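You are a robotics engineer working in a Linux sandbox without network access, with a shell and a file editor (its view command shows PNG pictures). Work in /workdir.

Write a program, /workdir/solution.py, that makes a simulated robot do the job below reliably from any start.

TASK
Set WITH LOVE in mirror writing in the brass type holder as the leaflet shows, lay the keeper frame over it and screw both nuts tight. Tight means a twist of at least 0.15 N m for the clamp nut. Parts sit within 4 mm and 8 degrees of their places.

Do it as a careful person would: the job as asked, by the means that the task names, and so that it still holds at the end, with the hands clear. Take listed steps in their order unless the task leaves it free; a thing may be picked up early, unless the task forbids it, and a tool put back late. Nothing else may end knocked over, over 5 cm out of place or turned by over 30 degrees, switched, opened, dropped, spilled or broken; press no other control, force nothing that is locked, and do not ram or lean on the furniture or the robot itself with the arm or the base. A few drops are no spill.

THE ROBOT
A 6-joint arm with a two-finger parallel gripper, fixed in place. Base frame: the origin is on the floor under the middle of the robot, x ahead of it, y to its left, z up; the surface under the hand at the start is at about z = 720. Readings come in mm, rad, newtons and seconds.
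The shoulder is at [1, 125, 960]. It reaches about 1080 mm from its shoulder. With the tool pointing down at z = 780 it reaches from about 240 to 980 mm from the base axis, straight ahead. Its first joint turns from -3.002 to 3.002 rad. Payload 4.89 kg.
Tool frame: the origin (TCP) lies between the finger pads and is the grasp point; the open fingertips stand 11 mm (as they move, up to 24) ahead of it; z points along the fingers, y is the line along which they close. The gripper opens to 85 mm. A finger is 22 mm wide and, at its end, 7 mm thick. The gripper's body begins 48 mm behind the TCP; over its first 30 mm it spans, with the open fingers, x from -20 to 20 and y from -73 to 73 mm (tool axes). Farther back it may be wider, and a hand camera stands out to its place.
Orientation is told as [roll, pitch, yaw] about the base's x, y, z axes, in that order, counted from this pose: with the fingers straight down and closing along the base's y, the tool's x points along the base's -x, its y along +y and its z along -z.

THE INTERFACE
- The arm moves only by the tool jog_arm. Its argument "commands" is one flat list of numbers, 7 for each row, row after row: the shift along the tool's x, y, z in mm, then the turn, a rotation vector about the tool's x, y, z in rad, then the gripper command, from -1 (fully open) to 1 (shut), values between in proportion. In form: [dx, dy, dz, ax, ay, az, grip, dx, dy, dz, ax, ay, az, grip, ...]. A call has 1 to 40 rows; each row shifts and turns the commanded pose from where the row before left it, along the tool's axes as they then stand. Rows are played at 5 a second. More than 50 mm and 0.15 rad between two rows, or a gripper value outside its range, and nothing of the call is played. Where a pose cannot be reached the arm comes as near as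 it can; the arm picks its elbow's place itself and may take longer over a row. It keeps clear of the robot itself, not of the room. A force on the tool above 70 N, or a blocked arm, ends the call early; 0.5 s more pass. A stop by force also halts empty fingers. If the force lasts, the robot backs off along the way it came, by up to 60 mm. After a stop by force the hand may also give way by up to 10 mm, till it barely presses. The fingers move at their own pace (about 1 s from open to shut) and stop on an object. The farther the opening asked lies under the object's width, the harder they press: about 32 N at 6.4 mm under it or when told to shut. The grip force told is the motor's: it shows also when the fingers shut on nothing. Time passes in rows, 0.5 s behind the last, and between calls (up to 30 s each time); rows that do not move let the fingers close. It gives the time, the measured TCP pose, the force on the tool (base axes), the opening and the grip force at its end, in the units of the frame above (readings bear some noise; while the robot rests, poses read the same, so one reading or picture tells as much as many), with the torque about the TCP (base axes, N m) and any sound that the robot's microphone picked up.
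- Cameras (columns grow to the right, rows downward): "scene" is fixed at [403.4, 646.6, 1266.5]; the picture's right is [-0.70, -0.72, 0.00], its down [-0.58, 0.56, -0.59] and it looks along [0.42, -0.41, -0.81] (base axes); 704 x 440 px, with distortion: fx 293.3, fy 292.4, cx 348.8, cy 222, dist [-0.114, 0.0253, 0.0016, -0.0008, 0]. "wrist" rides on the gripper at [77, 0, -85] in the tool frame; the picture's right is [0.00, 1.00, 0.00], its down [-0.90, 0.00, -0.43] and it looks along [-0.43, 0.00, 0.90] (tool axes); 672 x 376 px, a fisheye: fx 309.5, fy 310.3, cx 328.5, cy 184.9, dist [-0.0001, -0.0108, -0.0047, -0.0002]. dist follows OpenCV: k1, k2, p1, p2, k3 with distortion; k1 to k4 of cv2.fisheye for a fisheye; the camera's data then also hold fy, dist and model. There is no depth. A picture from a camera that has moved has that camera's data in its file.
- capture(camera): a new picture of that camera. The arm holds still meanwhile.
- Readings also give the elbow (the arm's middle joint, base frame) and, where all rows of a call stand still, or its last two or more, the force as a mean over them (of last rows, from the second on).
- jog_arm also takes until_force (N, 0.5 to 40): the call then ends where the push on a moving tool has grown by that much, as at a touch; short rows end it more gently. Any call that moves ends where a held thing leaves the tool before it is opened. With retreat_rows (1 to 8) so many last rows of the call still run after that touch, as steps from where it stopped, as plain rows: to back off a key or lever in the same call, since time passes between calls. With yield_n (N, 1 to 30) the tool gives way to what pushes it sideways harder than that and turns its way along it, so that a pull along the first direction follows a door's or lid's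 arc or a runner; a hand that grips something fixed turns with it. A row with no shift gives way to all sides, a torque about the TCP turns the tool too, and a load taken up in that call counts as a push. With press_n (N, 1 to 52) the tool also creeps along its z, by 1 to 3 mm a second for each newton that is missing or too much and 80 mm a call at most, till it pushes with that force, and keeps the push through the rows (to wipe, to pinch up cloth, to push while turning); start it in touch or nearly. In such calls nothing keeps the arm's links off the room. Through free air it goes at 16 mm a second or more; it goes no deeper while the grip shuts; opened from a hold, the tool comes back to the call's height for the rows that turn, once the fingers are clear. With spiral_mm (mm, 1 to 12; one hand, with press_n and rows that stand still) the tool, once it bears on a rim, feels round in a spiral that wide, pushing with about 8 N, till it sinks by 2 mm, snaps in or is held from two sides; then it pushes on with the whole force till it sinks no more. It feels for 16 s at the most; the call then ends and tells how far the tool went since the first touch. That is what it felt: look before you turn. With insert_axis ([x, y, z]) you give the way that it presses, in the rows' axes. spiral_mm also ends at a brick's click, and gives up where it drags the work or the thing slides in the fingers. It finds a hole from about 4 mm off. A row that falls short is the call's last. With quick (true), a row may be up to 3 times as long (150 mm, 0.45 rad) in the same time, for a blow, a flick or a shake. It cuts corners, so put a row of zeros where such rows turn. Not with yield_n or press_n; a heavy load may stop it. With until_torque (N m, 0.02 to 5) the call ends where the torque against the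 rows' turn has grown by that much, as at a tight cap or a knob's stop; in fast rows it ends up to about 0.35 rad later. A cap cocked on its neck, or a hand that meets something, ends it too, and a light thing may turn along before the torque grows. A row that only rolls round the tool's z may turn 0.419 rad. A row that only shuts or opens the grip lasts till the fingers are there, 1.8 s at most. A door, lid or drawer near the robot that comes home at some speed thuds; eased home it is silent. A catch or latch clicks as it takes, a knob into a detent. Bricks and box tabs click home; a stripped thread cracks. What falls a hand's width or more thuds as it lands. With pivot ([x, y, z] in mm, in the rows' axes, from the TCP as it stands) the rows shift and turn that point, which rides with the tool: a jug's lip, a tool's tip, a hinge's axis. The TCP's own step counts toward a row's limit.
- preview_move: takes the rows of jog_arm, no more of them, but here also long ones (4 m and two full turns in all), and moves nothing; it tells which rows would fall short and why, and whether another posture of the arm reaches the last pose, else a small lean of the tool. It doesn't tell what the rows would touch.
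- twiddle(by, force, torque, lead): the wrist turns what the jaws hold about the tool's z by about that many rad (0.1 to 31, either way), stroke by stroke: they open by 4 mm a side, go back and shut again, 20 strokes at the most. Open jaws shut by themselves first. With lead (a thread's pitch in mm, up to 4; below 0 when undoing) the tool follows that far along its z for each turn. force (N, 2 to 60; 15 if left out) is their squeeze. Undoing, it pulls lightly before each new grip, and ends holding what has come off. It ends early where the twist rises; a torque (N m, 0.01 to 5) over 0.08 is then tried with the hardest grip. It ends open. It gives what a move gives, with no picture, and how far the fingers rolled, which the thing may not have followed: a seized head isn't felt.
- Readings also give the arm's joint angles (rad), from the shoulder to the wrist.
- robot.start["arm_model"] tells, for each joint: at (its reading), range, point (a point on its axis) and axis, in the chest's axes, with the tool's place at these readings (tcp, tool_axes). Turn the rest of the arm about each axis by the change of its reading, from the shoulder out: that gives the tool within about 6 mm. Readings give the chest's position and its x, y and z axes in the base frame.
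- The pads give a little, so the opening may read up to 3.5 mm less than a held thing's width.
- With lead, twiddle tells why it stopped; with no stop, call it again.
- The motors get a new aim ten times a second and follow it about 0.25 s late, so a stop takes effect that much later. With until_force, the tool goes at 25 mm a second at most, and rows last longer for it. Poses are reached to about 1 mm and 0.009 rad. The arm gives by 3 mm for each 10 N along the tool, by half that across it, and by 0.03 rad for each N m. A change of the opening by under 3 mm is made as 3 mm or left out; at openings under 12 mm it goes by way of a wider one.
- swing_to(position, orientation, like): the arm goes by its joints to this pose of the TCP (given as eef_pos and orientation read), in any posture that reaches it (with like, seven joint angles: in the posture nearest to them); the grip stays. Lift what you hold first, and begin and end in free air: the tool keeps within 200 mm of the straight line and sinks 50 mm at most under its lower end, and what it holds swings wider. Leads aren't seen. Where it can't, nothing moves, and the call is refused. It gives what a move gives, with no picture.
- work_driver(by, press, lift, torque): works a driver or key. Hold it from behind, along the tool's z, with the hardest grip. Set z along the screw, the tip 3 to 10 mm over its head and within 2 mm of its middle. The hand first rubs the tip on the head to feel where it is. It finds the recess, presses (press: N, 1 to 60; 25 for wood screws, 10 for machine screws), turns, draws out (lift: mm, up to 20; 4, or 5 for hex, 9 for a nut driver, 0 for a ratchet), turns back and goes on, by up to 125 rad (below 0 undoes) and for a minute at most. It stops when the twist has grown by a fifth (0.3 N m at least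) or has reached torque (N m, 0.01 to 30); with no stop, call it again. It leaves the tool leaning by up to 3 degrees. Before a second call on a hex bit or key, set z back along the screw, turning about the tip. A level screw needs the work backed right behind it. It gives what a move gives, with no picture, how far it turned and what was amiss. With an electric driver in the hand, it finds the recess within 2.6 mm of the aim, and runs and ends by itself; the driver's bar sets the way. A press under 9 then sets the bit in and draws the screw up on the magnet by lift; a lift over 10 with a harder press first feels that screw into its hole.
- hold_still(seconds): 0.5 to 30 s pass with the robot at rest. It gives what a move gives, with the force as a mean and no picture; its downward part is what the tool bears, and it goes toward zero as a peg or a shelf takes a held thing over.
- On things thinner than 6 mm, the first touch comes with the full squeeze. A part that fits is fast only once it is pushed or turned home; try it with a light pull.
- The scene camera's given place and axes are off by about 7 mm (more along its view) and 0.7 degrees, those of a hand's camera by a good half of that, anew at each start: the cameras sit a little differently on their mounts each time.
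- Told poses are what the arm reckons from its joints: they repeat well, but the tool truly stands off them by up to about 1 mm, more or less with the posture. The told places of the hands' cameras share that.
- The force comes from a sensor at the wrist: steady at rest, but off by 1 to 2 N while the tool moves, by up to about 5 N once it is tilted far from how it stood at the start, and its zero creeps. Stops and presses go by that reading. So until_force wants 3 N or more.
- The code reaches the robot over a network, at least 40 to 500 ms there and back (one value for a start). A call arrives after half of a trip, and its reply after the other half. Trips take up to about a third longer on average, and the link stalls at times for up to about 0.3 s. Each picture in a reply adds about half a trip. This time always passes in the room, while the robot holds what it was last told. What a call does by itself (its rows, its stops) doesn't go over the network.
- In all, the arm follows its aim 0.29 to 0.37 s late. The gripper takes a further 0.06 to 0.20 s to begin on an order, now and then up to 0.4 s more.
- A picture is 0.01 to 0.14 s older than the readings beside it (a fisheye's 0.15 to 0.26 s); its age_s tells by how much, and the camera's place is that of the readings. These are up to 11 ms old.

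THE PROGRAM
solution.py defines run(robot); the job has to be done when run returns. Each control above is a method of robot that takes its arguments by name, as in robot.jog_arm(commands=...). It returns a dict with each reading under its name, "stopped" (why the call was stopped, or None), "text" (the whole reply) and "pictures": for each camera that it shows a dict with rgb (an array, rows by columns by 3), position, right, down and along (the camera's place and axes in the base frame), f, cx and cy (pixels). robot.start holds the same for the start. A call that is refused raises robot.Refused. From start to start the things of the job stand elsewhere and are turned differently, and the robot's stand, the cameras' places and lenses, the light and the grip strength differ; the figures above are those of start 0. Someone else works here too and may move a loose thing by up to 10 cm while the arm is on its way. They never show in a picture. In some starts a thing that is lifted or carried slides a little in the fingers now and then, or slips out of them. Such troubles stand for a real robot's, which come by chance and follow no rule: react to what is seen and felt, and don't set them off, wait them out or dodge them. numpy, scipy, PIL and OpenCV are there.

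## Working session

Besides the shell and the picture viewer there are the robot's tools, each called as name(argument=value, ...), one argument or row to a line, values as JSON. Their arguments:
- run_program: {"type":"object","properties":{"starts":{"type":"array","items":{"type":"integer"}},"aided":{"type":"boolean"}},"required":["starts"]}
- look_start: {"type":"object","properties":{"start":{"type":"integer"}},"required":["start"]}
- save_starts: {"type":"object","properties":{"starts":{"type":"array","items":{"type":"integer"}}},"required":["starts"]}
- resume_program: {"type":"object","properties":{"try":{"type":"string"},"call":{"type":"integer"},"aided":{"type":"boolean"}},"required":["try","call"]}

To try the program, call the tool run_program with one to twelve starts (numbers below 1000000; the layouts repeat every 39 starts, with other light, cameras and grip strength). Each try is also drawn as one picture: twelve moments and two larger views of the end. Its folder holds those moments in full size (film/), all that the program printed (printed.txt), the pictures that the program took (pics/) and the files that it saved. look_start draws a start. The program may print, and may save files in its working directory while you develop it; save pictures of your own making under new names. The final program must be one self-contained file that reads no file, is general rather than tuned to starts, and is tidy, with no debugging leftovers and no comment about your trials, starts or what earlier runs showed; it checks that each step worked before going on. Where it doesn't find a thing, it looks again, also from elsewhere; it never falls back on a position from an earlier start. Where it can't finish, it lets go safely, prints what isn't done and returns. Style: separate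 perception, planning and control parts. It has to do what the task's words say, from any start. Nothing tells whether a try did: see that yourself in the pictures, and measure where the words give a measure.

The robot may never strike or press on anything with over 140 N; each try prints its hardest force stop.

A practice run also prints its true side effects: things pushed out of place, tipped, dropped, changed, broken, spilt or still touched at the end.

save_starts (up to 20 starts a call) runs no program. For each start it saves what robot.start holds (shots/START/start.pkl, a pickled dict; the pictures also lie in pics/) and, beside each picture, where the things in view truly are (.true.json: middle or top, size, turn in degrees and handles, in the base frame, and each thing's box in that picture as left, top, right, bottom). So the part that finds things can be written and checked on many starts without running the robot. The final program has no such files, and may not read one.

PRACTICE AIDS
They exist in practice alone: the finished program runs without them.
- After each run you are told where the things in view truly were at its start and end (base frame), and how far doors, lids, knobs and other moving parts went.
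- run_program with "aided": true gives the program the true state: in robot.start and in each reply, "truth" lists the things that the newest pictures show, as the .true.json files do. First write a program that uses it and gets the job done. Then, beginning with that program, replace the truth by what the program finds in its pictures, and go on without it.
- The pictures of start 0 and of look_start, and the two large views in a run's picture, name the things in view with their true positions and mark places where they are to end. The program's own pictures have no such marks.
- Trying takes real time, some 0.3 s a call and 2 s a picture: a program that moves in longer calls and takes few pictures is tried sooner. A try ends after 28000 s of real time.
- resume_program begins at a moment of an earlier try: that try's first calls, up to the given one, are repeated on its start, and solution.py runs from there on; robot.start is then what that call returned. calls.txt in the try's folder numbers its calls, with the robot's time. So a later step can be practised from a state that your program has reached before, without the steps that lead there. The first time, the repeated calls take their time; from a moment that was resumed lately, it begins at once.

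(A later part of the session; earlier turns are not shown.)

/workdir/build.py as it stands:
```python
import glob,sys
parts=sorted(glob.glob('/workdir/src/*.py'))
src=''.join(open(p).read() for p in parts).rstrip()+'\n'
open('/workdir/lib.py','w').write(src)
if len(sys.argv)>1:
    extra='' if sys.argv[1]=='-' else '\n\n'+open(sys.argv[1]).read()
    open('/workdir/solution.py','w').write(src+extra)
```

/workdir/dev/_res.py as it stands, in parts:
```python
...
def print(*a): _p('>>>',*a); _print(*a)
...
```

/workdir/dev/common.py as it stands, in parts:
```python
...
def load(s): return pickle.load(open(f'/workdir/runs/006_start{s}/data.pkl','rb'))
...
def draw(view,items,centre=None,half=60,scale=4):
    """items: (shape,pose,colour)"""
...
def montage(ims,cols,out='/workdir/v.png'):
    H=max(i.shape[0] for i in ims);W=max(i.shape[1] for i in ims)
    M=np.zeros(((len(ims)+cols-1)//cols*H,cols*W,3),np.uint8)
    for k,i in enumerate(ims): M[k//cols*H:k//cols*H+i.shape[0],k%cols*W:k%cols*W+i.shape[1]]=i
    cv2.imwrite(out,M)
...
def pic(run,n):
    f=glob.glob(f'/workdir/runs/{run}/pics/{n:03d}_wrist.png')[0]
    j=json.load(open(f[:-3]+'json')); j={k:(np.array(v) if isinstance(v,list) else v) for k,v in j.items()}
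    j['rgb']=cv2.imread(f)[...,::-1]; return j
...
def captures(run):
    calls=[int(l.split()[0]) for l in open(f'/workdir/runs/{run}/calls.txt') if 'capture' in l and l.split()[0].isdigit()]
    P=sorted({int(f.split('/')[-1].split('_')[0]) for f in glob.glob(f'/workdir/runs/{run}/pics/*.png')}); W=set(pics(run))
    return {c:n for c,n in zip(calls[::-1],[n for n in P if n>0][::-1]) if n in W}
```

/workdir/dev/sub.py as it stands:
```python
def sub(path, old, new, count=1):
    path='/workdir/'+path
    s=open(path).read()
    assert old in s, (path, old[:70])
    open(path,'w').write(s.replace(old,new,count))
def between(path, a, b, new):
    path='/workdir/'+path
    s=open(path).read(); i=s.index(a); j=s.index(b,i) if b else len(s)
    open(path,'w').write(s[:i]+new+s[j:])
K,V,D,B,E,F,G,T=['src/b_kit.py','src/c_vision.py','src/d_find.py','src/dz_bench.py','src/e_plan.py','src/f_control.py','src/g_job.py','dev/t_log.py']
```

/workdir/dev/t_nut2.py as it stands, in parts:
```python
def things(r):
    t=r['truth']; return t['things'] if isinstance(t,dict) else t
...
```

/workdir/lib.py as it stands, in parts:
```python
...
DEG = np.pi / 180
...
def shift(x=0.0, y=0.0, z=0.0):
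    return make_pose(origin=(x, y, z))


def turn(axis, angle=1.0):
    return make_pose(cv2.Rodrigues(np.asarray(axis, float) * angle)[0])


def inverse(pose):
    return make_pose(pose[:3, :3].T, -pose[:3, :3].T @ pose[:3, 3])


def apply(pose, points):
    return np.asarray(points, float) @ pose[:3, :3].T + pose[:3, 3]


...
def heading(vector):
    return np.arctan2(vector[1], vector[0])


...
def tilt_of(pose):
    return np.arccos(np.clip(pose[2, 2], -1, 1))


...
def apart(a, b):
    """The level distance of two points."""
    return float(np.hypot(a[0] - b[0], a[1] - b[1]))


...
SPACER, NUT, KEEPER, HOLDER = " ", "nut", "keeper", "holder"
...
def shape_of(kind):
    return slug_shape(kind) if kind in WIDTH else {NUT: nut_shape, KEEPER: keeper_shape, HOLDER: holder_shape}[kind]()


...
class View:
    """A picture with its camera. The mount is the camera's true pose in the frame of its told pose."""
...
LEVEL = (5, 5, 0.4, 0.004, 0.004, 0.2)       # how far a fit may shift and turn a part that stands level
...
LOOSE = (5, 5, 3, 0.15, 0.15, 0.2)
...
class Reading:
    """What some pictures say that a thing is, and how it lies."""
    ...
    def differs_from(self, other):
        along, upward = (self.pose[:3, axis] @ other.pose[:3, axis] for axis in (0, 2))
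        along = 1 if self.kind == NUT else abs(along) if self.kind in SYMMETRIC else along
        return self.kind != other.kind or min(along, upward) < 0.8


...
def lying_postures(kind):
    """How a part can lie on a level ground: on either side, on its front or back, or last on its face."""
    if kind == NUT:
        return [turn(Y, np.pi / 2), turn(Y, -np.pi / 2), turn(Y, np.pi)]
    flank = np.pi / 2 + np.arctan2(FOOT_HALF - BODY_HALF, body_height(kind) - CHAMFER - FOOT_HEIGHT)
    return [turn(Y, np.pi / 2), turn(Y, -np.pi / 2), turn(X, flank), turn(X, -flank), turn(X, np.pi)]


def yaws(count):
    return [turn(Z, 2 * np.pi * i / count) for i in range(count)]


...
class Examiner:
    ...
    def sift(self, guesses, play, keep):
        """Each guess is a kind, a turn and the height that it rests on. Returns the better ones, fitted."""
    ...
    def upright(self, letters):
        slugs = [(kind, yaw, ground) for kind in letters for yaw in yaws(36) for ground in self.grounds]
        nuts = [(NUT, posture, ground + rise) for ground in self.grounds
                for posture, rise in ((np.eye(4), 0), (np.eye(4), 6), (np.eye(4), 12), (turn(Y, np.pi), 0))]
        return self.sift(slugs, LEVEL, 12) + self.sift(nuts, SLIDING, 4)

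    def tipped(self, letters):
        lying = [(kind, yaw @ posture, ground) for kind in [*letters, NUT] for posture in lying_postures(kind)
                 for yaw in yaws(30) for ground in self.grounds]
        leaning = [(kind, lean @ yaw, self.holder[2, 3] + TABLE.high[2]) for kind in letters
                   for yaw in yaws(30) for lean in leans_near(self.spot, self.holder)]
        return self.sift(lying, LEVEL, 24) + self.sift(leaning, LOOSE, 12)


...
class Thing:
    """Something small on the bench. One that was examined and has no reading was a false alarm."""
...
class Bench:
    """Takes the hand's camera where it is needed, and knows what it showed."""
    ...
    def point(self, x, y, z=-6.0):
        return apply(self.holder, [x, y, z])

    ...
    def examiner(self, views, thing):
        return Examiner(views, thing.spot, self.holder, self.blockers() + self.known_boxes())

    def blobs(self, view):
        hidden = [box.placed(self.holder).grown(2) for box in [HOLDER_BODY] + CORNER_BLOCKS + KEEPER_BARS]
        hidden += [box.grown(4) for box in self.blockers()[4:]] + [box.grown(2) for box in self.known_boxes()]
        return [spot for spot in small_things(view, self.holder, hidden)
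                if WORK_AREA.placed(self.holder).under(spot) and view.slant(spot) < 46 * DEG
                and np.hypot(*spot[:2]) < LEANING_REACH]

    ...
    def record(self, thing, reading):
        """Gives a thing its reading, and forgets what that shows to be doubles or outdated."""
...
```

```bash
cd /workdir; cat src/e_plan.py src/f_control.py
```

```text
# ======================================================================================
# Planning: what the arm reaches, and how parts are taken and turned
# ======================================================================================

class Kinematics:
    """The arm's own model of its joints."""

    def __init__(self, start):
        model = start["arm_model"]
        self.home, self.limits = np.array(model["at"]), np.array(model["range"])
        self.points, self.axes = np.array(model["point"]), np.array(model["axis"])
        self.chest = make_pose(np.transpose(start["chest axes"]), start["chest position"])
        self.tool = make_pose(np.transpose(model["tool_axes"]), model["tcp"])

    def forward(self, joints):
        """The tool's pose, its shift and turn for a turn of each joint, and the joints' places."""
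        link, points, axes = self.chest, [], []
        for point, axis, angle in zip(self.points, self.axes, joints - self.home):
            points.append(apply(link, point))
            axes.append(link[:3, :3] @ axis)
            link = link @ shift(*point) @ turn(axis, angle) @ shift(*-point)
        tool = link @ self.tool
        return tool, np.hstack([np.cross(axes, tool[:3, 3] - points), axes]).T, points

    def solve(self, pose, margin=0.06):
        """The joint angles for a pose in the arm's usual posture, or None if it is out of reach.

        The elbow is not quite stretched, nor does the upper arm lean back toward the robot's body.
        """
        joints, scale = self.home.copy(), np.array([1, 1, 1, 300, 300, 300.0])
        for _ in range(40):
            roll = (inverse(self.forward(joints)[0]) @ pose)[:2, :2]
            joints[-1] = wrap(joints[-1] + np.arctan2(roll[1, 0] - roll[0, 1], roll[0, 0] + roll[1, 1]))
            tool, slopes, _ = self.forward(joints)
            miss = scale * np.concatenate([pose[:3, 3] - tool[:3, 3],
                                           tool[:3, :3] @ rotation_between(tool, pose)])
            if np.linalg.norm(miss) < 1.0:
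                movable = self.limits[:, 1] > self.limits[:, 0]
                room = np.minimum(joints - self.limits[:, 0], self.limits[:, 1] - joints)
                clear = room[movable].min() > margin and room[3] > 3 * margin and joints[1] > margin - 0.4
                return joints if clear else None
            step = np.linalg.lstsq(scale[:, None] * slopes, miss, rcond=1e-4)[0]
            joints = joints + step * min(1.0, 0.4 / np.abs(step).max())
        return None

    def reaches(self, pose):
        return self.solve(pose) is not None

    def upright_near(self, pose):
        """The pose with the fingers straight down, drawn in toward the robot if need be."""
        poses = [drawn_in(plumbed(pose), inward) for inward in (0, 30, 60, 100)]
        return next(filter(self.reaches, poses), pose)

    def wrist_boxes(self, joints):
        return [centred_box(55, 55, -62, 62).placed(shift(*point)) for point in self.forward(joints)[2][4:6]]

    def route(self, start, goal):
        """Poses on a straight line that turn the tool the way round that the wrist allows."""
        first, last = self.solve(start, margin=-0.1), self.solve(goal, margin=0.0)
        if first is None or last is None or abs(last[-1] - first[-1]) < 2.0:
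            return [goal]
        return [make_pose(self.forward(first + part * (last - first))[0][:3, :3],
                          start[:3, 3] + part * (goal[:3, 3] - start[:3, 3]))
                for part in (0.25, 0.5, 0.75)] + [goal]


@dataclass
class Grasp:
    tool: np.ndarray            # the tool's pose in the part's frame
    span: float                 # the part's width between the pads
    opening: float              # how far the fingers open to come and go
    squared: np.ndarray = None  # the tool's pose in that frame once the pads have squared the part
    worth: float = 0.0

    def __post_init__(self):
        self.squared = self.tool if self.squared is None else self.squared


def make_grasp(tip, span, opening, across=Y, angle=0.0, flip=0.0):
    """The fingers close along a part's x or y axis, and lean from its z axis by an angle about that."""
    square = turn(Z, heading(across) + np.pi / 2) @ FINGERS_DOWN
    return Grasp(shift(*tip) @ turn(across, angle) @ square @ turn(Z, flip) @ shift(z=-tip_ahead(span)),
                 span, opening)


def way_out(tool):
    """The steepest way up that leaves a part between the open pads untouched."""
    return unit(Z - tool[:3, 1] * tool[2, 1])


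def setting_grasps(kind):
    """Grasps for an upright part, best first. The pads end short of where a slug meets the one before it."""
    if kind == KEEPER:
        return [make_grasp((x, 0, height), 2 * KEEPER_HALF[1], opening, flip=flip) for height in (-0.5, 1.0)
                for x in (0, 20, -20, 40, -40) for opening in (58, 52) for flip in (0, np.pi)]
    if kind == NUT:
        return [make_grasp((offset, 0, HUB_HEIGHT + height), 2 * NUT_RADIUS, opening, angle=lean * DEG)
                for lean in (0, 8, -8, 16, -16) for height in (1.5, 3.5)
                for offset in (0, 5, -5) for opening in (34, 28)]
    offset = WIDTH[kind] / 2 - PAD_HALF_WIDTH - 0.5
    return [make_grasp((offset, 0, height), 2 * BODY_HALF, opening, flip=flip)
            for height in (7.5, 10.5) for flip in (0, np.pi) for opening in (32, 26)]


def bar_grasps():
    """Grasps by one of the keeper's long bars, with a finger in its window and the hand leaning across."""
    span, middle = KEEPER_HALF[1] - WINDOW_HALF[1], (KEEPER_HALF[1] + WINDOW_HALF[1]) / 2
    grasps = []
    for lean, x, height, side, flip in product((0, 6, 9, -8, 12, 16, -16, 23, -23, 30, -30), (0, 30, -30),
                                               (0.0, 1.5), (-1, 1), (0, np.pi)):
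        tips, tool = shift(x, side * middle, height), make_grasp((0, 0, 0), span, span, flip=flip).tool
        grasps.append(Grasp(tips @ turn(X, -side * lean * DEG) @ tool, span,
                            span + (9 if abs(lean) < 20 else 6), tips @ tool))
    return grasps


def lean_cost(tool, up):
    """How near a grasp comes to the most that the hand may lean; the camera's side allows less."""
    lean = np.arccos(np.clip(-tool[:3, 2] @ up, -1, 1))
    return lean / ((58 if tool[:3, 0] @ up > 0 else 38) * DEG)


def sheet(side, reach, low, high, step):
    """Points that cover an upright rectangle through a part's z axis."""
    return np.array([a * side + z * Z for a in np.linspace(-reach, reach, round(2 * reach / step) + 1)
                     for z in np.linspace(low, high, round((high - low) / step) + 1)])


def grip_faces(kind):
    """For each way to pinch a part: the axes across and along the pads, the span, where they may and may not bear."""
    nowhere = np.zeros((0, 3))
    if kind == NUT:
        return [(Y, X, 2 * NUT_RADIUS, sheet(X, 3, HUB_HEIGHT, NUT_HEIGHT, 1.2), nowhere)]
    half, top = WIDTH[kind] / 2, body_height(kind) - CHAMFER
    return [(Y, X, 2 * BODY_HALF, sheet(X, half, FOOT_HEIGHT, top, 1.5), sheet(X, half, 0, FOOT_HEIGHT, 2.5)),
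            (X, Y, 2 * half, sheet(Y, BODY_HALF, 0, top, 1.5), nowhere)]


def turning_grasps(kind, before, after):
    """Grasps, best first, that keep the pads off the ground in one posture of a part and in another."""
    hull, ups, grasps = shape_of(kind).hull, (before[2, :3], after[2, :3]), []
    for across, side, span, face, foot in grip_faces(kind):
        if abs(across @ ups[0]) > 0.6 or abs(across @ ups[1]) > 0.1:
            continue
        tips = sheet(side, 14, 0, 24, 0.7)
        for angle in np.arange(-180, 180, 6) * DEG:
            back = turn(across, angle)[:3, 2]
            wide = np.cross(across, back)
            if min(back @ up for up in ups) < np.cos(60 * DEG):
                continue

            def covered(points, margin):
                offsets = points - tips[:, None]
                return ((offsets @ back > -margin) & (np.abs(offsets @ wide) < PAD_HALF_WIDTH + margin)).sum(1)

            first, second = (tips @ up - PAD_HALF_WIDTH * abs(wide @ up) - (span / 2 + 12) * abs(across @ up)
                             - (hull @ up).min() for up in ups)
            area = 2.0 * covered(face, 0) * (covered(foot, 1.5) == 0)
            worth = (np.sqrt(np.minimum(area, 170)) - 0.4 * np.maximum(1.2 - second, 0)
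                     - 0.05 * np.linalg.norm(tips - face.mean(0), axis=1))
            for clearance in (1.2, 5, 11.5):
                allowed = (first > clearance) & (second > -2.5) & (area > 24)
                best = np.where(allowed, worth, -np.inf).argmax()
                for flip, gap in np.ndindex(2, 2) if allowed.any() else ():
                    grasp = make_grasp(tips[best], span, span + (12, 7)[gap], across, angle, flip * np.pi)
                    cost = max(lean_cost(grasp.tool, up) for up in ups)
                    grasp.worth = worth[best] - 2 * cost - gap
                    grasps += [grasp] * bool(cost <= 1)
    return sorted(grasps, key=lambda grasp: -grasp.worth)


def standing_postures(pose):
    """Upright, or for a slug on its front or back so nearly that it rocks onto its sole when let go."""
    return [turn(X, np.sign(pose[2, 1]) * 14 * DEG) if abs(pose[2, 1]) > 0.8 else np.eye(4)]


def search_pattern(step, rings):
    """Level offsets to try one after another, the nearest first."""
    offsets = [(step * (i - rings), step * (j - rings)) for i, j in np.ndindex(2 * rings + 1, 2 * rings + 1)]
    return sorted((offset for offset in offsets if np.hypot(*offset) < step * (rings + 0.3)), key=np.linalg.norm)


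class Planner:
    """Chooses grasps and places that the arm reaches and that keep the hand off everything else."""

    def __init__(self, kinematics, holder, obstacles, permits):
        """Permits is asked last about each pose of the tool."""
        self.kinematics, self.holder, self.obstacles, self.permits = kinematics, holder, obstacles, permits
        self.grounds = [TABLE.placed(holder), BOARD.widened(1.5).placed(holder), LEAFLET.placed(holder)]

    def fits(self, tool, opening, room):
        """Whether the open hand can come to this pose with that much room beside the things around."""
        above = shift(*20 * way_out(tool)) @ tool
        hand = [box.placed(pose) for box in hand_boxes(opening) for pose in (tool, above)]
        if least_gap(hand, self.grounds) < 0.3 or least_gap(hand, self.obstacles) < room:
            return False
        joints = self.kinematics.solve(tool)
        return (joints is not None and self.kinematics.reaches(raised(above, self.holder[2, 3] + CLEAR_HEIGHT))
                and least_gap(self.kinematics.wrist_boxes(joints), self.grounds + self.obstacles) > 0
                and self.permits(tool))

    def choose(self, poses, grasps, rooms=(4, 2, 0.3)):
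        """The first grasp that fits one of a part's poses, with as much room as can be had."""
        for room in rooms:
            for grasp in grasps:
                for pose in poses:
                    if self.fits(pose @ grasp.tool, grasp.opening, room):
                        return pose, grasp
        return None

    def like_poses(self, kind, pose):
        """The poses of a part that cannot be told from this one, as far as they matter for a grasp."""
        if kind == NUT and abs(pose[2, 2]) > 0.9:
            square = level_pose(pose[:3, 3], heading(self.holder[:3, 0])) @ turn(Y, np.pi * (pose[2, 2] < 0))
            return [square @ turn(Z, angle * DEG) for angle in (0, 180, 45, -45, 135, -135, 90, -90)]
        return [pose, pose @ turn(Z, np.pi)] if kind in SYMMETRIC else [pose]

    def for_setting(self, kind, pose):
        return self.choose(self.like_poses(kind, pose), setting_grasps(kind))

    def free_place(self, kind, posture, grasp, near, next_grasps=()):
        """A pose on the board, close to a point, where a part can be put down and then taken again."""
        shape, top = shape_of(kind), self.holder[2, 3] - HOLDER_HEIGHT
        spots = level_grid(self.holder @ shift(0, -20), (260, 100), 20).reshape(-1, 3)
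        turns = [level_pose((0, 0, 0), heading(self.holder[:3, 0])) @ yaw @ posture for yaw in yaws(12)]
        for room in (12, 4):
            for spot in sorted(spots, key=lambda point: apart(point, near)):
                if least_gap([centred_box(10, 10, -HOLDER_HEIGHT, 10).placed(shift(*spot))], self.obstacles) < room + 6:
                    continue
                for axes in turns:
                    place = shape.resting(shift(*spot - shape.middle(axes)) @ axes, top)
                    if (least_gap([shape.bounds(place)], self.obstacles) > room + 4
                            and BOARD.placed(self.holder).under(shape.bounds(place).corners()).all()
                            and self.fits(shift(z=4) @ place @ grasp.squared, grasp.opening, room)
                            and (not next_grasps or self.choose([place], next_grasps, (room,)))):
                        return place
        return None

    def for_moving(self, kind, poses, posture, grasps):
        """A pose, grasp and place to bring a part into a posture from which it can be taken further."""
        chosen = self.choose(poses, grasps)
        if chosen is None:
            return None
        if tilt_of(posture) < 45 * DEG:
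            following = setting_grasps(kind)[::20] if kind == KEEPER else []
        else:
            following = turning_grasps(kind, posture, standing_postures(posture)[0])[:2]
        place = self.free_place(kind, posture, chosen[1], poses[0][:3, 3], following)
        return None if place is None else (*chosen, place)

    def for_turning(self, kind, pose):
        """A move that stands a part up, or else lays it where it can be stood up next."""
        poses = self.like_poses(kind, pose) if kind == NUT else [pose]
        lying = sorted(lying_postures(kind)[:-1], key=lambda posture: -posture[2, :3] @ pose[2, :3])
        plans = (self.for_moving(kind, poses, posture, turning_grasps(kind, poses[0], posture))
                 for posture in standing_postures(pose) + lying)
        return next(filter(None, plans), None)

    def for_lifting(self, kind, pose):
        """A pose and opening from which upright fingers pinch a part anyhow, by as much of it as can be had."""
        shape, pinches = shape_of(kind), []
        hull, middle = apply(pose, shape.hull), shape.middle(pose)
        ground, top = hull[:, 2].min(), hull[:, 2].max()
        level_axis = min(pose[:3, :3].T, key=lambda axis: abs(axis[2]))
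        for yaw, rise, offset, gap in product(range(0, 360, 30), (1.2, 5, 8, 11.5), range(-18, 19, 3), (12, 6)):
            frame = level_pose([*middle[:2], ground + rise], heading(level_axis) + yaw * DEG)
            low, high = (bound(apply(inverse(frame), hull), axis=0) for bound in (np.min, np.max))
            width = min(high[0], offset + PAD_HALF_WIDTH) - max(low[0], offset - PAD_HALF_WIDTH)
            if width > 5.5 and top - ground - rise > 3:
                span = high[1] - low[1]
                tool = frame @ shift(offset, (low[1] + high[1]) / 2) @ FINGERS_DOWN @ shift(z=-tip_ahead(span))
                worth = width - rise - 0.3 * abs(offset) + 0.5 * gap - 30 * bool(yaw % 90)
                pinches.append((worth, tool, span + gap))
        pinches.sort(key=lambda pinch: -pinch[0])
        return next(((tool, opening) for _, tool, opening in pinches if self.fits(tool, opening, 0.3)), None)

    def for_stray(self, spot, first_yaw):
        """The lowest pose from which the open fingers close round a spot without meeting what belongs there."""
        heights = (1.5 - HOLDER_HEIGHT, 1.2, KEEPER_THICKNESS + 1.2, STUD_HEIGHT + 0.8)
        for height, offset, yaw in product(heights, (0, 5, -5, 9, -9), (0, 90, 45, -45)):
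            tips = level_pose([*spot[:2], self.holder[2, 3] + height],
                              heading(self.holder[:3, 0]) + (first_yaw + yaw) * DEG) @ shift(offset)
            tool = tips @ FINGERS_DOWN @ shift(z=-tip_ahead(12))
            if all(self.fits(tool, share * STRAY_OPENING, 0.3) for share in (1, 0.5, 0)):
                return tool
        return None

    def landing(self, tool, opening):
        """A pose like the given one and close to it, with the fingertips just over the board and room all round."""
        spots = level_grid(self.holder @ shift(0, -70, -HOLDER_HEIGHT), (240, 40), 20).reshape(-1, 3)
        column = centred_box(15, 15, 0, 30)
        for spot in sorted(spots, key=lambda spot: 0.02 * apart(spot, tool[:3, 3])
                           - min(least_gap([column.placed(shift(*spot))], self.obstacles), 30)):
            pose = make_pose(tool[:3, :3], spot + (tip_ahead(12) + 1) * Z)
            if self.fits(pose, opening, 0.3):
                return pose
        raise Trouble("there is no room on the board")

    def for_dragging(self, kind, pose):
        """The first and last pose of a stroke in which the shut fingers bear on a part and draw it into the open."""
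        shape, strokes = shape_of(kind), []
        hull = apply(pose, shape.hull)
        on_table = hull[:, 2].min() < self.holder[2, 3] - HOLDER_HEIGHT - BOARD_THICKNESS / 2
        walls = self.obstacles + [BOARD.placed(self.holder)] * bool(on_table)
        top = shift(*shape.middle(pose)[:2], hull[:, 2].max() + tip_ahead(0))
        for yaw in yaws(24):
            rooms = [least_gap([shape.bounds(shift(*step * yaw[:3, 1]) @ pose)], walls) for step in (0, 10, 20, 30)]
            if min(rooms) > min(rooms[0], 0) - 1:
                strokes += [(rooms[-1] - 0.2 * np.hypot(x, y), top @ yaw @ shift(x, y) @ FINGERS_DOWN, 30 * yaw[:3, 1])
                            for x, y in search_pattern(6, 2)]
        strokes.sort(key=lambda stroke: -stroke[0])
        return next(((first, shift(*way) @ first) for _, first, way in strokes
                     if self.fits(first, 0, 0.3) and self.fits(shift(*way) @ first, 0, 0.3)), None)


# ======================================================================================
# Control: the arm, its grip and its sense of touch
# ======================================================================================

class Arm:
    """Moves the tool by poses in the base frame. The aim is the pose that was commanded last."""
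    ROW_SHIFT, ROW_TURN, CALL_ROWS = 45.0, 0.14, 40
    BODY_ZONE = 680.0
    SLACK = np.array([0.65] * 3 + [0.0055] * 3)

    def __init__(self, robot):
        self.robot, self.grip, self.rest_moment = robot, -1.0, np.zeros(3)
        self.kinematics = Kinematics(robot.start)
        self._read(robot.start)
        self.aim = self.pose
        self.clear_height = self.pose[2, 3]

    def _read(self, reply):
        self.pose = make_pose(Rotation.from_euler("xyz", reply["orientation"]).as_matrix(),
                              reply["eef_pos"]) @ FINGERS_DOWN
        self.moment = np.array(reply["moment"], float) - self.rest_moment
        self.opening = reply["grip_width"]

    def _rows(self, way, pace, sweep=ROW_TURN):
        rows, here = [], self.aim
        for goal in way:
            travel, twist = goal[:3, 3] - here[:3, 3], rotation_between(here, goal)
            count = int(np.ceil(max(np.linalg.norm(travel) / pace, np.linalg.norm(twist) / sweep) - 1e-6))
            for _ in range(count):
                rows.append([*(travel @ here[:3, :3] / count), *(twist / count), self.grip])
                here = shift(*travel / count) @ here @ turn(twist / count)
        return rows

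    def _route(self, way):
        return [step for start, goal in zip([self.aim, *way], way) for step in self.kinematics.route(start, goal)]

    def _way_to(self, goal):
        """Up to the clear height, across with the fingers straight down, and down to the goal."""
        first, last = raised(self.aim, self.clear_height), raised(goal, self.clear_height)
        return [first, self.kinematics.upright_near(first), self.kinematics.upright_near(last), last, goal]

    def _still(self, count):
        return [[0, 0, 0, 0, 0, 0, self.grip]] * count

    def _play(self, rows, **options):
        """Plays rows. Returns why they were stopped, or None."""
        for first in range(0, len(rows), self.CALL_ROWS):
            batch = rows[first:first + self.CALL_ROWS]
            try:
                reply = self.robot.jog_arm(commands=np.ravel(batch).tolist(), **options)
            except self.robot.Refused as refusal:
                raise Trouble(f"a move was refused ({refusal})")
            self._read(reply)
            if reply["stopped"]:
                self.aim = self.pose
                return reply["stopped"]
            for row in batch:
                self.aim = self.aim @ shift(*row[:3]) @ turn(row[3:6])
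        return None

    def picture(self):
        return self.robot.capture(camera="wrist")["pictures"]["wrist"]

    def move(self, *way, pace=ROW_SHIFT):
        """Goes through free air, by way of the given poses."""
        stopped = self._play(self._rows(self._route(way), pace) + self._still(1))
        if stopped or np.linalg.norm(self.pose[:3, 3] - way[-1][:3, 3]) > 6:
            self.aim = self.pose
            raise Trouble(f"a move was cut short ({stopped or 'out of reach'})")

    def travel(self, goal):
        if np.linalg.norm(self.aim[:3, 3] - self.pose[:3, 3]) > 3:      # small errors add up over many rows
            self.aim = make_pose(self.aim[:3, :3], self.pose[:3, 3])
        self.move(*self._way_to(goal))

    def keeps_off_body(self, goal):
        """Whether the arm would keep clear of the robot's body on its way to a pose. Near that, the robot is asked."""
        if np.hypot(*goal[:2, 3]) > self.BODY_ZONE:
            return True
        rows = self._rows(self._route(self._way_to(goal)), pace=1000, sweep=np.pi) + self._still(1)
        try:
            return "would meet" not in self.robot.preview_move(commands=np.ravel(rows).tolist())["text"]
        except self.robot.Refused:
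            return True

    def settle(self, goal, axes, slack=1.0):
        """Moves to a pose and corrects what the reading still shows amiss along and about the axes."""
        self.move(goal, pace=12)
        for _ in range(3):
            miss = np.concatenate([(self.pose[:3, 3] - goal[:3, 3]) @ axes,
                                   goal[:3, :3] @ rotation_between(goal, self.pose) @ axes])
            miss *= np.abs(miss) > slack * self.SLACK
            if not miss.any():
                return
            self.aim = nudged(goal, miss, axes)
            self.move(goal)

    def feel(self, goal, force, pace=2.0):
        """Goes toward a pose till it meets something. Returns whether it did."""
        start, way = self.aim, unit(goal[:3, 3] - self.aim[:3, 3])
        met = bool(self._play(self._rows([goal], pace), until_force=force))
        if met:
            self.aim = shift(*way * (way @ (self.pose[:3, 3] - start[:3, 3]))) @ start
        return met

    def open_to(self, opening):
        self.grip = float(np.clip(1 - 2 * opening / FULL_OPENING, -1, 1))
        self._play(self._still(1))

    @property
    def squeezes(self):
        return self.grip > 0.9

    def holds(self, span):
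        return self.squeezes and span - 3.5 < self.opening < span + 1.8

    def tare(self):
        self._play(self._still(3))
        self.rest_moment, self.moment = self.rest_moment + self.moment, np.zeros(3)

    def roll(self, angle, until_torque=None):
        """Turns the tool about its own axis. Returns whether the torque stopped it."""
        count = int(np.ceil(abs(angle) / (0.2 if until_torque else 0.4)))
        options = {"until_torque": until_torque} if until_torque else {}
        return bool(self._play([[0, 0, 0, 0, 0, angle / count, self.grip]] * count, **options))
```

```bash
cd /workdir/dev; cat > c_nut.py <<'EOF'
from common import *
run='042_start200'
L=pickle.load(open(f'/workdir/runs/{run}/log.pkl','rb'))[0]
C=captures(run); cs=sorted(C)
class FakeArm: opening=85.0; pose=np.eye(4)
b=Bench(FakeArm()); b.holder,b.mount=L['holder'],L['mount']; b.keeper=b.holder.copy()
loc=lambda p: apply(inverse(b.holder),p)
def rd(r): return '%r at %s yaw %.0f T%.0f sc%.0f q%.2f s%.2f'%(r.kind,loc(r.middle),heading((inverse(b.holder)@r.pose)[:3,2])/DEG,tilt_of(r.pose)/DEG,r.score,r.quality,r.support)
ims=[]
for n,k,xy in ((43,4,(-137,15)),(59,4,(-140.3,11))):
    views=[View(pic(run,C[c]),b.mount,85.0) for c in [c for c in cs if c<=n+1009][-k:]]
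    b.things=[]
    p=b.holder@shift(-149.7,-11,-13)@turn(Z,np.pi); t=Thing(b.point(-149.7,-11)); b.things.append(t); b.record(t,Reading('N',p,1,.6,.8,.4))
    th=Thing(b.point(*xy))
    near = [spot for view in views for spot in b.blobs(view) if apart(spot, th.spot) < 20]
    print(n,[loc(s) for s in near])
    for spot in (th.spot,np.median(near,axis=0) if near else th.spot):
        th.spot=spot; ex=b.examiner(views,th)
        R=ex.upright(['K','N'])+ex.tipped([])
        R.sort(key=lambda r:-r.score)
        print(' spot',loc(spot))
        seen=[]
        for r in R:
            if all(r.differs_from(s) for s in seen) and r.kind==NUT: seen.append(r); print('   ',rd(r))
    ims+=[draw(v,[(shape_of(seen[0].kind),seen[0].pose,(0,255,0))],th.spot,35,4) for v in views]+[np.zeros((2,2,3),np.uint8)]*(4-k)
montage(ims,4)
EOF
python3 c_nut.py
```

```text
43 [array([-141.35,   18.88,   -6.  ]), array([-139.22,   15.31,   -6.  ]), array([-139.09,   15.59,   -6.  ]), array([-144.29,   15.46,   -6.  ])]
 spot [-137.   15.   -6.]
    'nut' at [-140.34   11.02   -2.33] yaw -117 T90 sc222 q0.45 s0.58
    'nut' at [-141.29    8.46   -5.52] yaw -57 T0 sc165 q0.35 s0.42
    'nut' at [-141.25    9.16   -5.92] yaw -78 T180 sc93 q0.25 s0.35
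 spot [-140.46   16.76   -6.  ]
    'nut' at [-140.35   11.     -2.73] yaw -119 T90 sc238 q0.49 s0.59
    'nut' at [-141.6     8.65   -5.18] yaw 116 T0 sc153 q0.35 s0.39
    'nut' at [-141.38    9.32   -5.98] yaw -25 T180 sc88 q0.26 s0.33
59 [array([-141.93,   18.13,   -6.  ]), array([-137.02,   14.49,   -6.  ]), array([-139.34,   15.34,   -6.  ]), array([-143.85,   15.43,   -6.  ])]
 spot [-140.3   11.    -6. ]
    'nut' at [-140.02   10.83   -2.83] yaw -118 T90 sc240 q0.46 s0.64
    'nut' at [-141.39    9.44   -7.  ] yaw 44 T0 sc143 q0.34 s0.36
    'nut' at [-142.32    8.88   -5.39] yaw -10 T180 sc94 q0.29 s0.33
 spot [-140.44   16.54   -6.  ]
    'nut' at [-141.58    8.29   -5.94] yaw 137 T0 sc160 q0.36 s0.40
    'nut' at [-141.86    8.91   -5.91] yaw 62 T180 sc86 q0.24 s0.35
```

```bash
cd /workdir/dev; python3 - <<'EOF'
from sub import *
sub(D,'''        lying = [(kind, yaw @ posture, ground) for kind in [*letters, NUT] for posture in lying_postures(kind)
''','''        lying = [(kind, yaw @ posture, ground) for kind in letters for posture in lying_postures(kind)
''')
sub(D,'''        return self.sift(lying, LEVEL, 24) + self.sift(leaning, LOOSE, 12)
''','''        nuts = [(NUT, yaw @ lying_postures(NUT)[0], ground) for yaw in yaws(30) for ground in self.grounds]
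        return self.sift(lying, LEVEL, 24) + self.sift(leaning, LOOSE, 12) + self.sift(nuts, LEVEL, 8)
''')
EOF
cd ..; python3 build.py -; cd dev; python3 c_nut.py; python3 c_nut2.py | awk '{print $1,$2,$3,$5,"=>",$(NF)}' | awk '{k=$3" "$4" => "$6; c[k]++} END{for(k in c) print k,c[k]}'
```

```text
43 [array([-141.35,   18.88,   -6.  ]), array([-139.22,   15.31,   -6.  ]), array([-139.09,   15.59,   -6.  ]), array([-144.29,   15.46,   -6.  ])]
 spot [-137.   15.   -6.]
    'nut' at [-140.34   11.02   -2.33] yaw -117 T90 sc222 q0.45 s0.58
    'nut' at [-142.44    6.89   -2.68] yaw 60 T90 sc178 q0.40 s0.59
    'nut' at [-141.29    8.46   -5.52] yaw -57 T0 sc165 q0.35 s0.42
    'nut' at [-141.25    9.16   -5.92] yaw -78 T180 sc93 q0.25 s0.35
    'nut' at [-143.1     8.45   -2.21] yaw 11 T90 sc88 q0.27 s0.38
    'nut' at [-138.88    8.71   -2.26] yaw -172 T90 sc84 q0.25 s0.39
    'nut' at [-144.42   10.04   -2.09] yaw -38 T90 sc83 q0.27 s0.37
 spot [-140.46   16.76   -6.  ]
    'nut' at [-140.35   11.     -2.73] yaw -119 T90 sc238 q0.49 s0.59
    'nut' at [-142.33    6.87   -2.6 ] yaw 60 T90 sc181 q0.41 s0.60
    'nut' at [-141.6     8.65   -5.18] yaw 116 T0 sc153 q0.35 s0.39
    'nut' at [-143.9     9.52   -2.62] yaw -15 T90 sc85 q0.27 s0.37
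    'nut' at [-138.73    8.74   -2.39] yaw -172 T90 sc84 q0.25 s0.39
    'nut' at [-141.71   11.58   -2.44] yaw -76 T90 sc84 q0.27 s0.37
    'nut' at [-141.32    9.35   -6.12] yaw -69 T180 sc79 q0.23 s0.32
59 [array([-141.93,   18.13,   -6.  ]), array([-137.02,   14.49,   -6.  ]), array([-139.34,   15.34,   -6.  ]), array([-143.85,   15.43,   -6.  ])]
 spot [-140.3   11.    -6. ]
    'nut' at [-140.02   10.83   -2.83] yaw -118 T90 sc240 q0.46 s0.64
    'nut' at [-142.36    6.46   -2.62] yaw 59 T90 sc159 q0.43 s0.56
    'nut' at [-141.39    9.44   -7.  ] yaw 44 T0 sc143 q0.34 s0.36
    'nut' at [-143.73    8.01   -2.3 ] yaw 11 T90 sc94 q0.30 s0.38
    'nut' at [-143.37    9.53   -2.4 ] yaw -38 T90 sc88 q0.28 s0.40
    'nut' at [-141.4     9.88   -5.51] yaw -65 T180 sc81 q0.25 s0.31
    'nut' at [-138.38    9.26   -2.46] yaw -168 T90 sc78 q0.24 s0.36
 spot [-140.44   16.54   -6.  ]
    'nut' at [-140.01   10.73   -2.71] yaw -118 T90 sc214 q0.44 s0.61
    'nut' at [-141.58    8.29   -5.94] yaw 137 T0 sc160 q0.36 s0.40
    'nut' at [-142.41    6.44   -2.58] yaw 59 T90 sc156 q0.41 s0.55
    'nut' at [-138.73    8.88   -2.26] yaw -169 T90 sc86 q0.25 s0.39
    'nut' at [-143.39    9.27   -2.47] yaw -37 T90 sc83 q0.26 s0.39
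    'nut' at [-141.83    8.76   -5.77] yaw 63 T180 sc83 q0.26 s0.32
    'nut' at [-141.79   11.53   -2.19] yaw -74 T90 sc69 q0.25 s0.32
nv4 T90 => 90 15
nv2 T0 => 90 2
nv4 T0 => 0 1
nv2 T0 => 0 40
nv4 T180 => 180 5
nv4 T0 => 90 5
```

```bash
cd /workdir; python3 build.py -; rm -rf /tmp/src_043; cp -r src /tmp/src_043; md5sum solution.py; wc -l solution.py; awk 'length>120' solution.py | wc -l; python3 - <<'EOF'
import ast,re,collections
s=open('solution.py').read(); t=ast.parse(s)
names=collections.Counter(re.findall(r'[A-Za-z_]\w*',s))
defs=[n.name for n in ast.walk(t) if isinstance(n,(ast.FunctionDef,ast.ClassDef))]+[x.id for n in ast.walk(t) if isinstance(n,ast.Assign) for tg in n.targets for x in ast.walk(tg) if isinstance(x,ast.Name)]
print('unused',[d for d in set(defs) if names[d]<2])
print([l for l in s.splitlines() if re.search(r'open\(|pickle|truth|start \d|trial[s ]',l)])
EOF
sed -n 1,40p solution.py
```

```text
da4fd92931328566b4a17cf97397429b  solution.py
2158 solution.py
0
unused []
['                                   for match in matches] + [trial / play])']
"""Sets WITH LOVE in mirror writing in the type holder, lays the keeper frame on and screws it down.

Parts of this file: geometry, the kit's dimensions, perception, planning, control, the job.
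Lengths are in mm, angles in rad, forces in N. A pose is a 4 x 4 matrix in the robot's base frame.
"""
from dataclasses import dataclass, field
from functools import lru_cache
from itertools import product

import cv2
import numpy as np
from numpy.lib.stride_tricks import sliding_window_view
from scipy import ndimage
from scipy.optimize import least_squares
from scipy.spatial.transform import Rotation


class Trouble(Exception):
    """A step did not go as planned."""


MISHAPS = (Trouble, ArithmeticError, LookupError, ValueError, cv2.error)    # a useless picture may upset a fit


# ======================================================================================
# Geometry
# ======================================================================================

X, Y, Z = np.eye(3)
DEG = np.pi / 180


def make_pose(axes=None, origin=(0, 0, 0)):
    pose = np.eye(4)
    pose[:3, :3] = np.eye(3) if axes is None else axes
    pose[:3, 3] = origin
    return pose


def shift(x=0.0, y=0.0, z=0.0):
```

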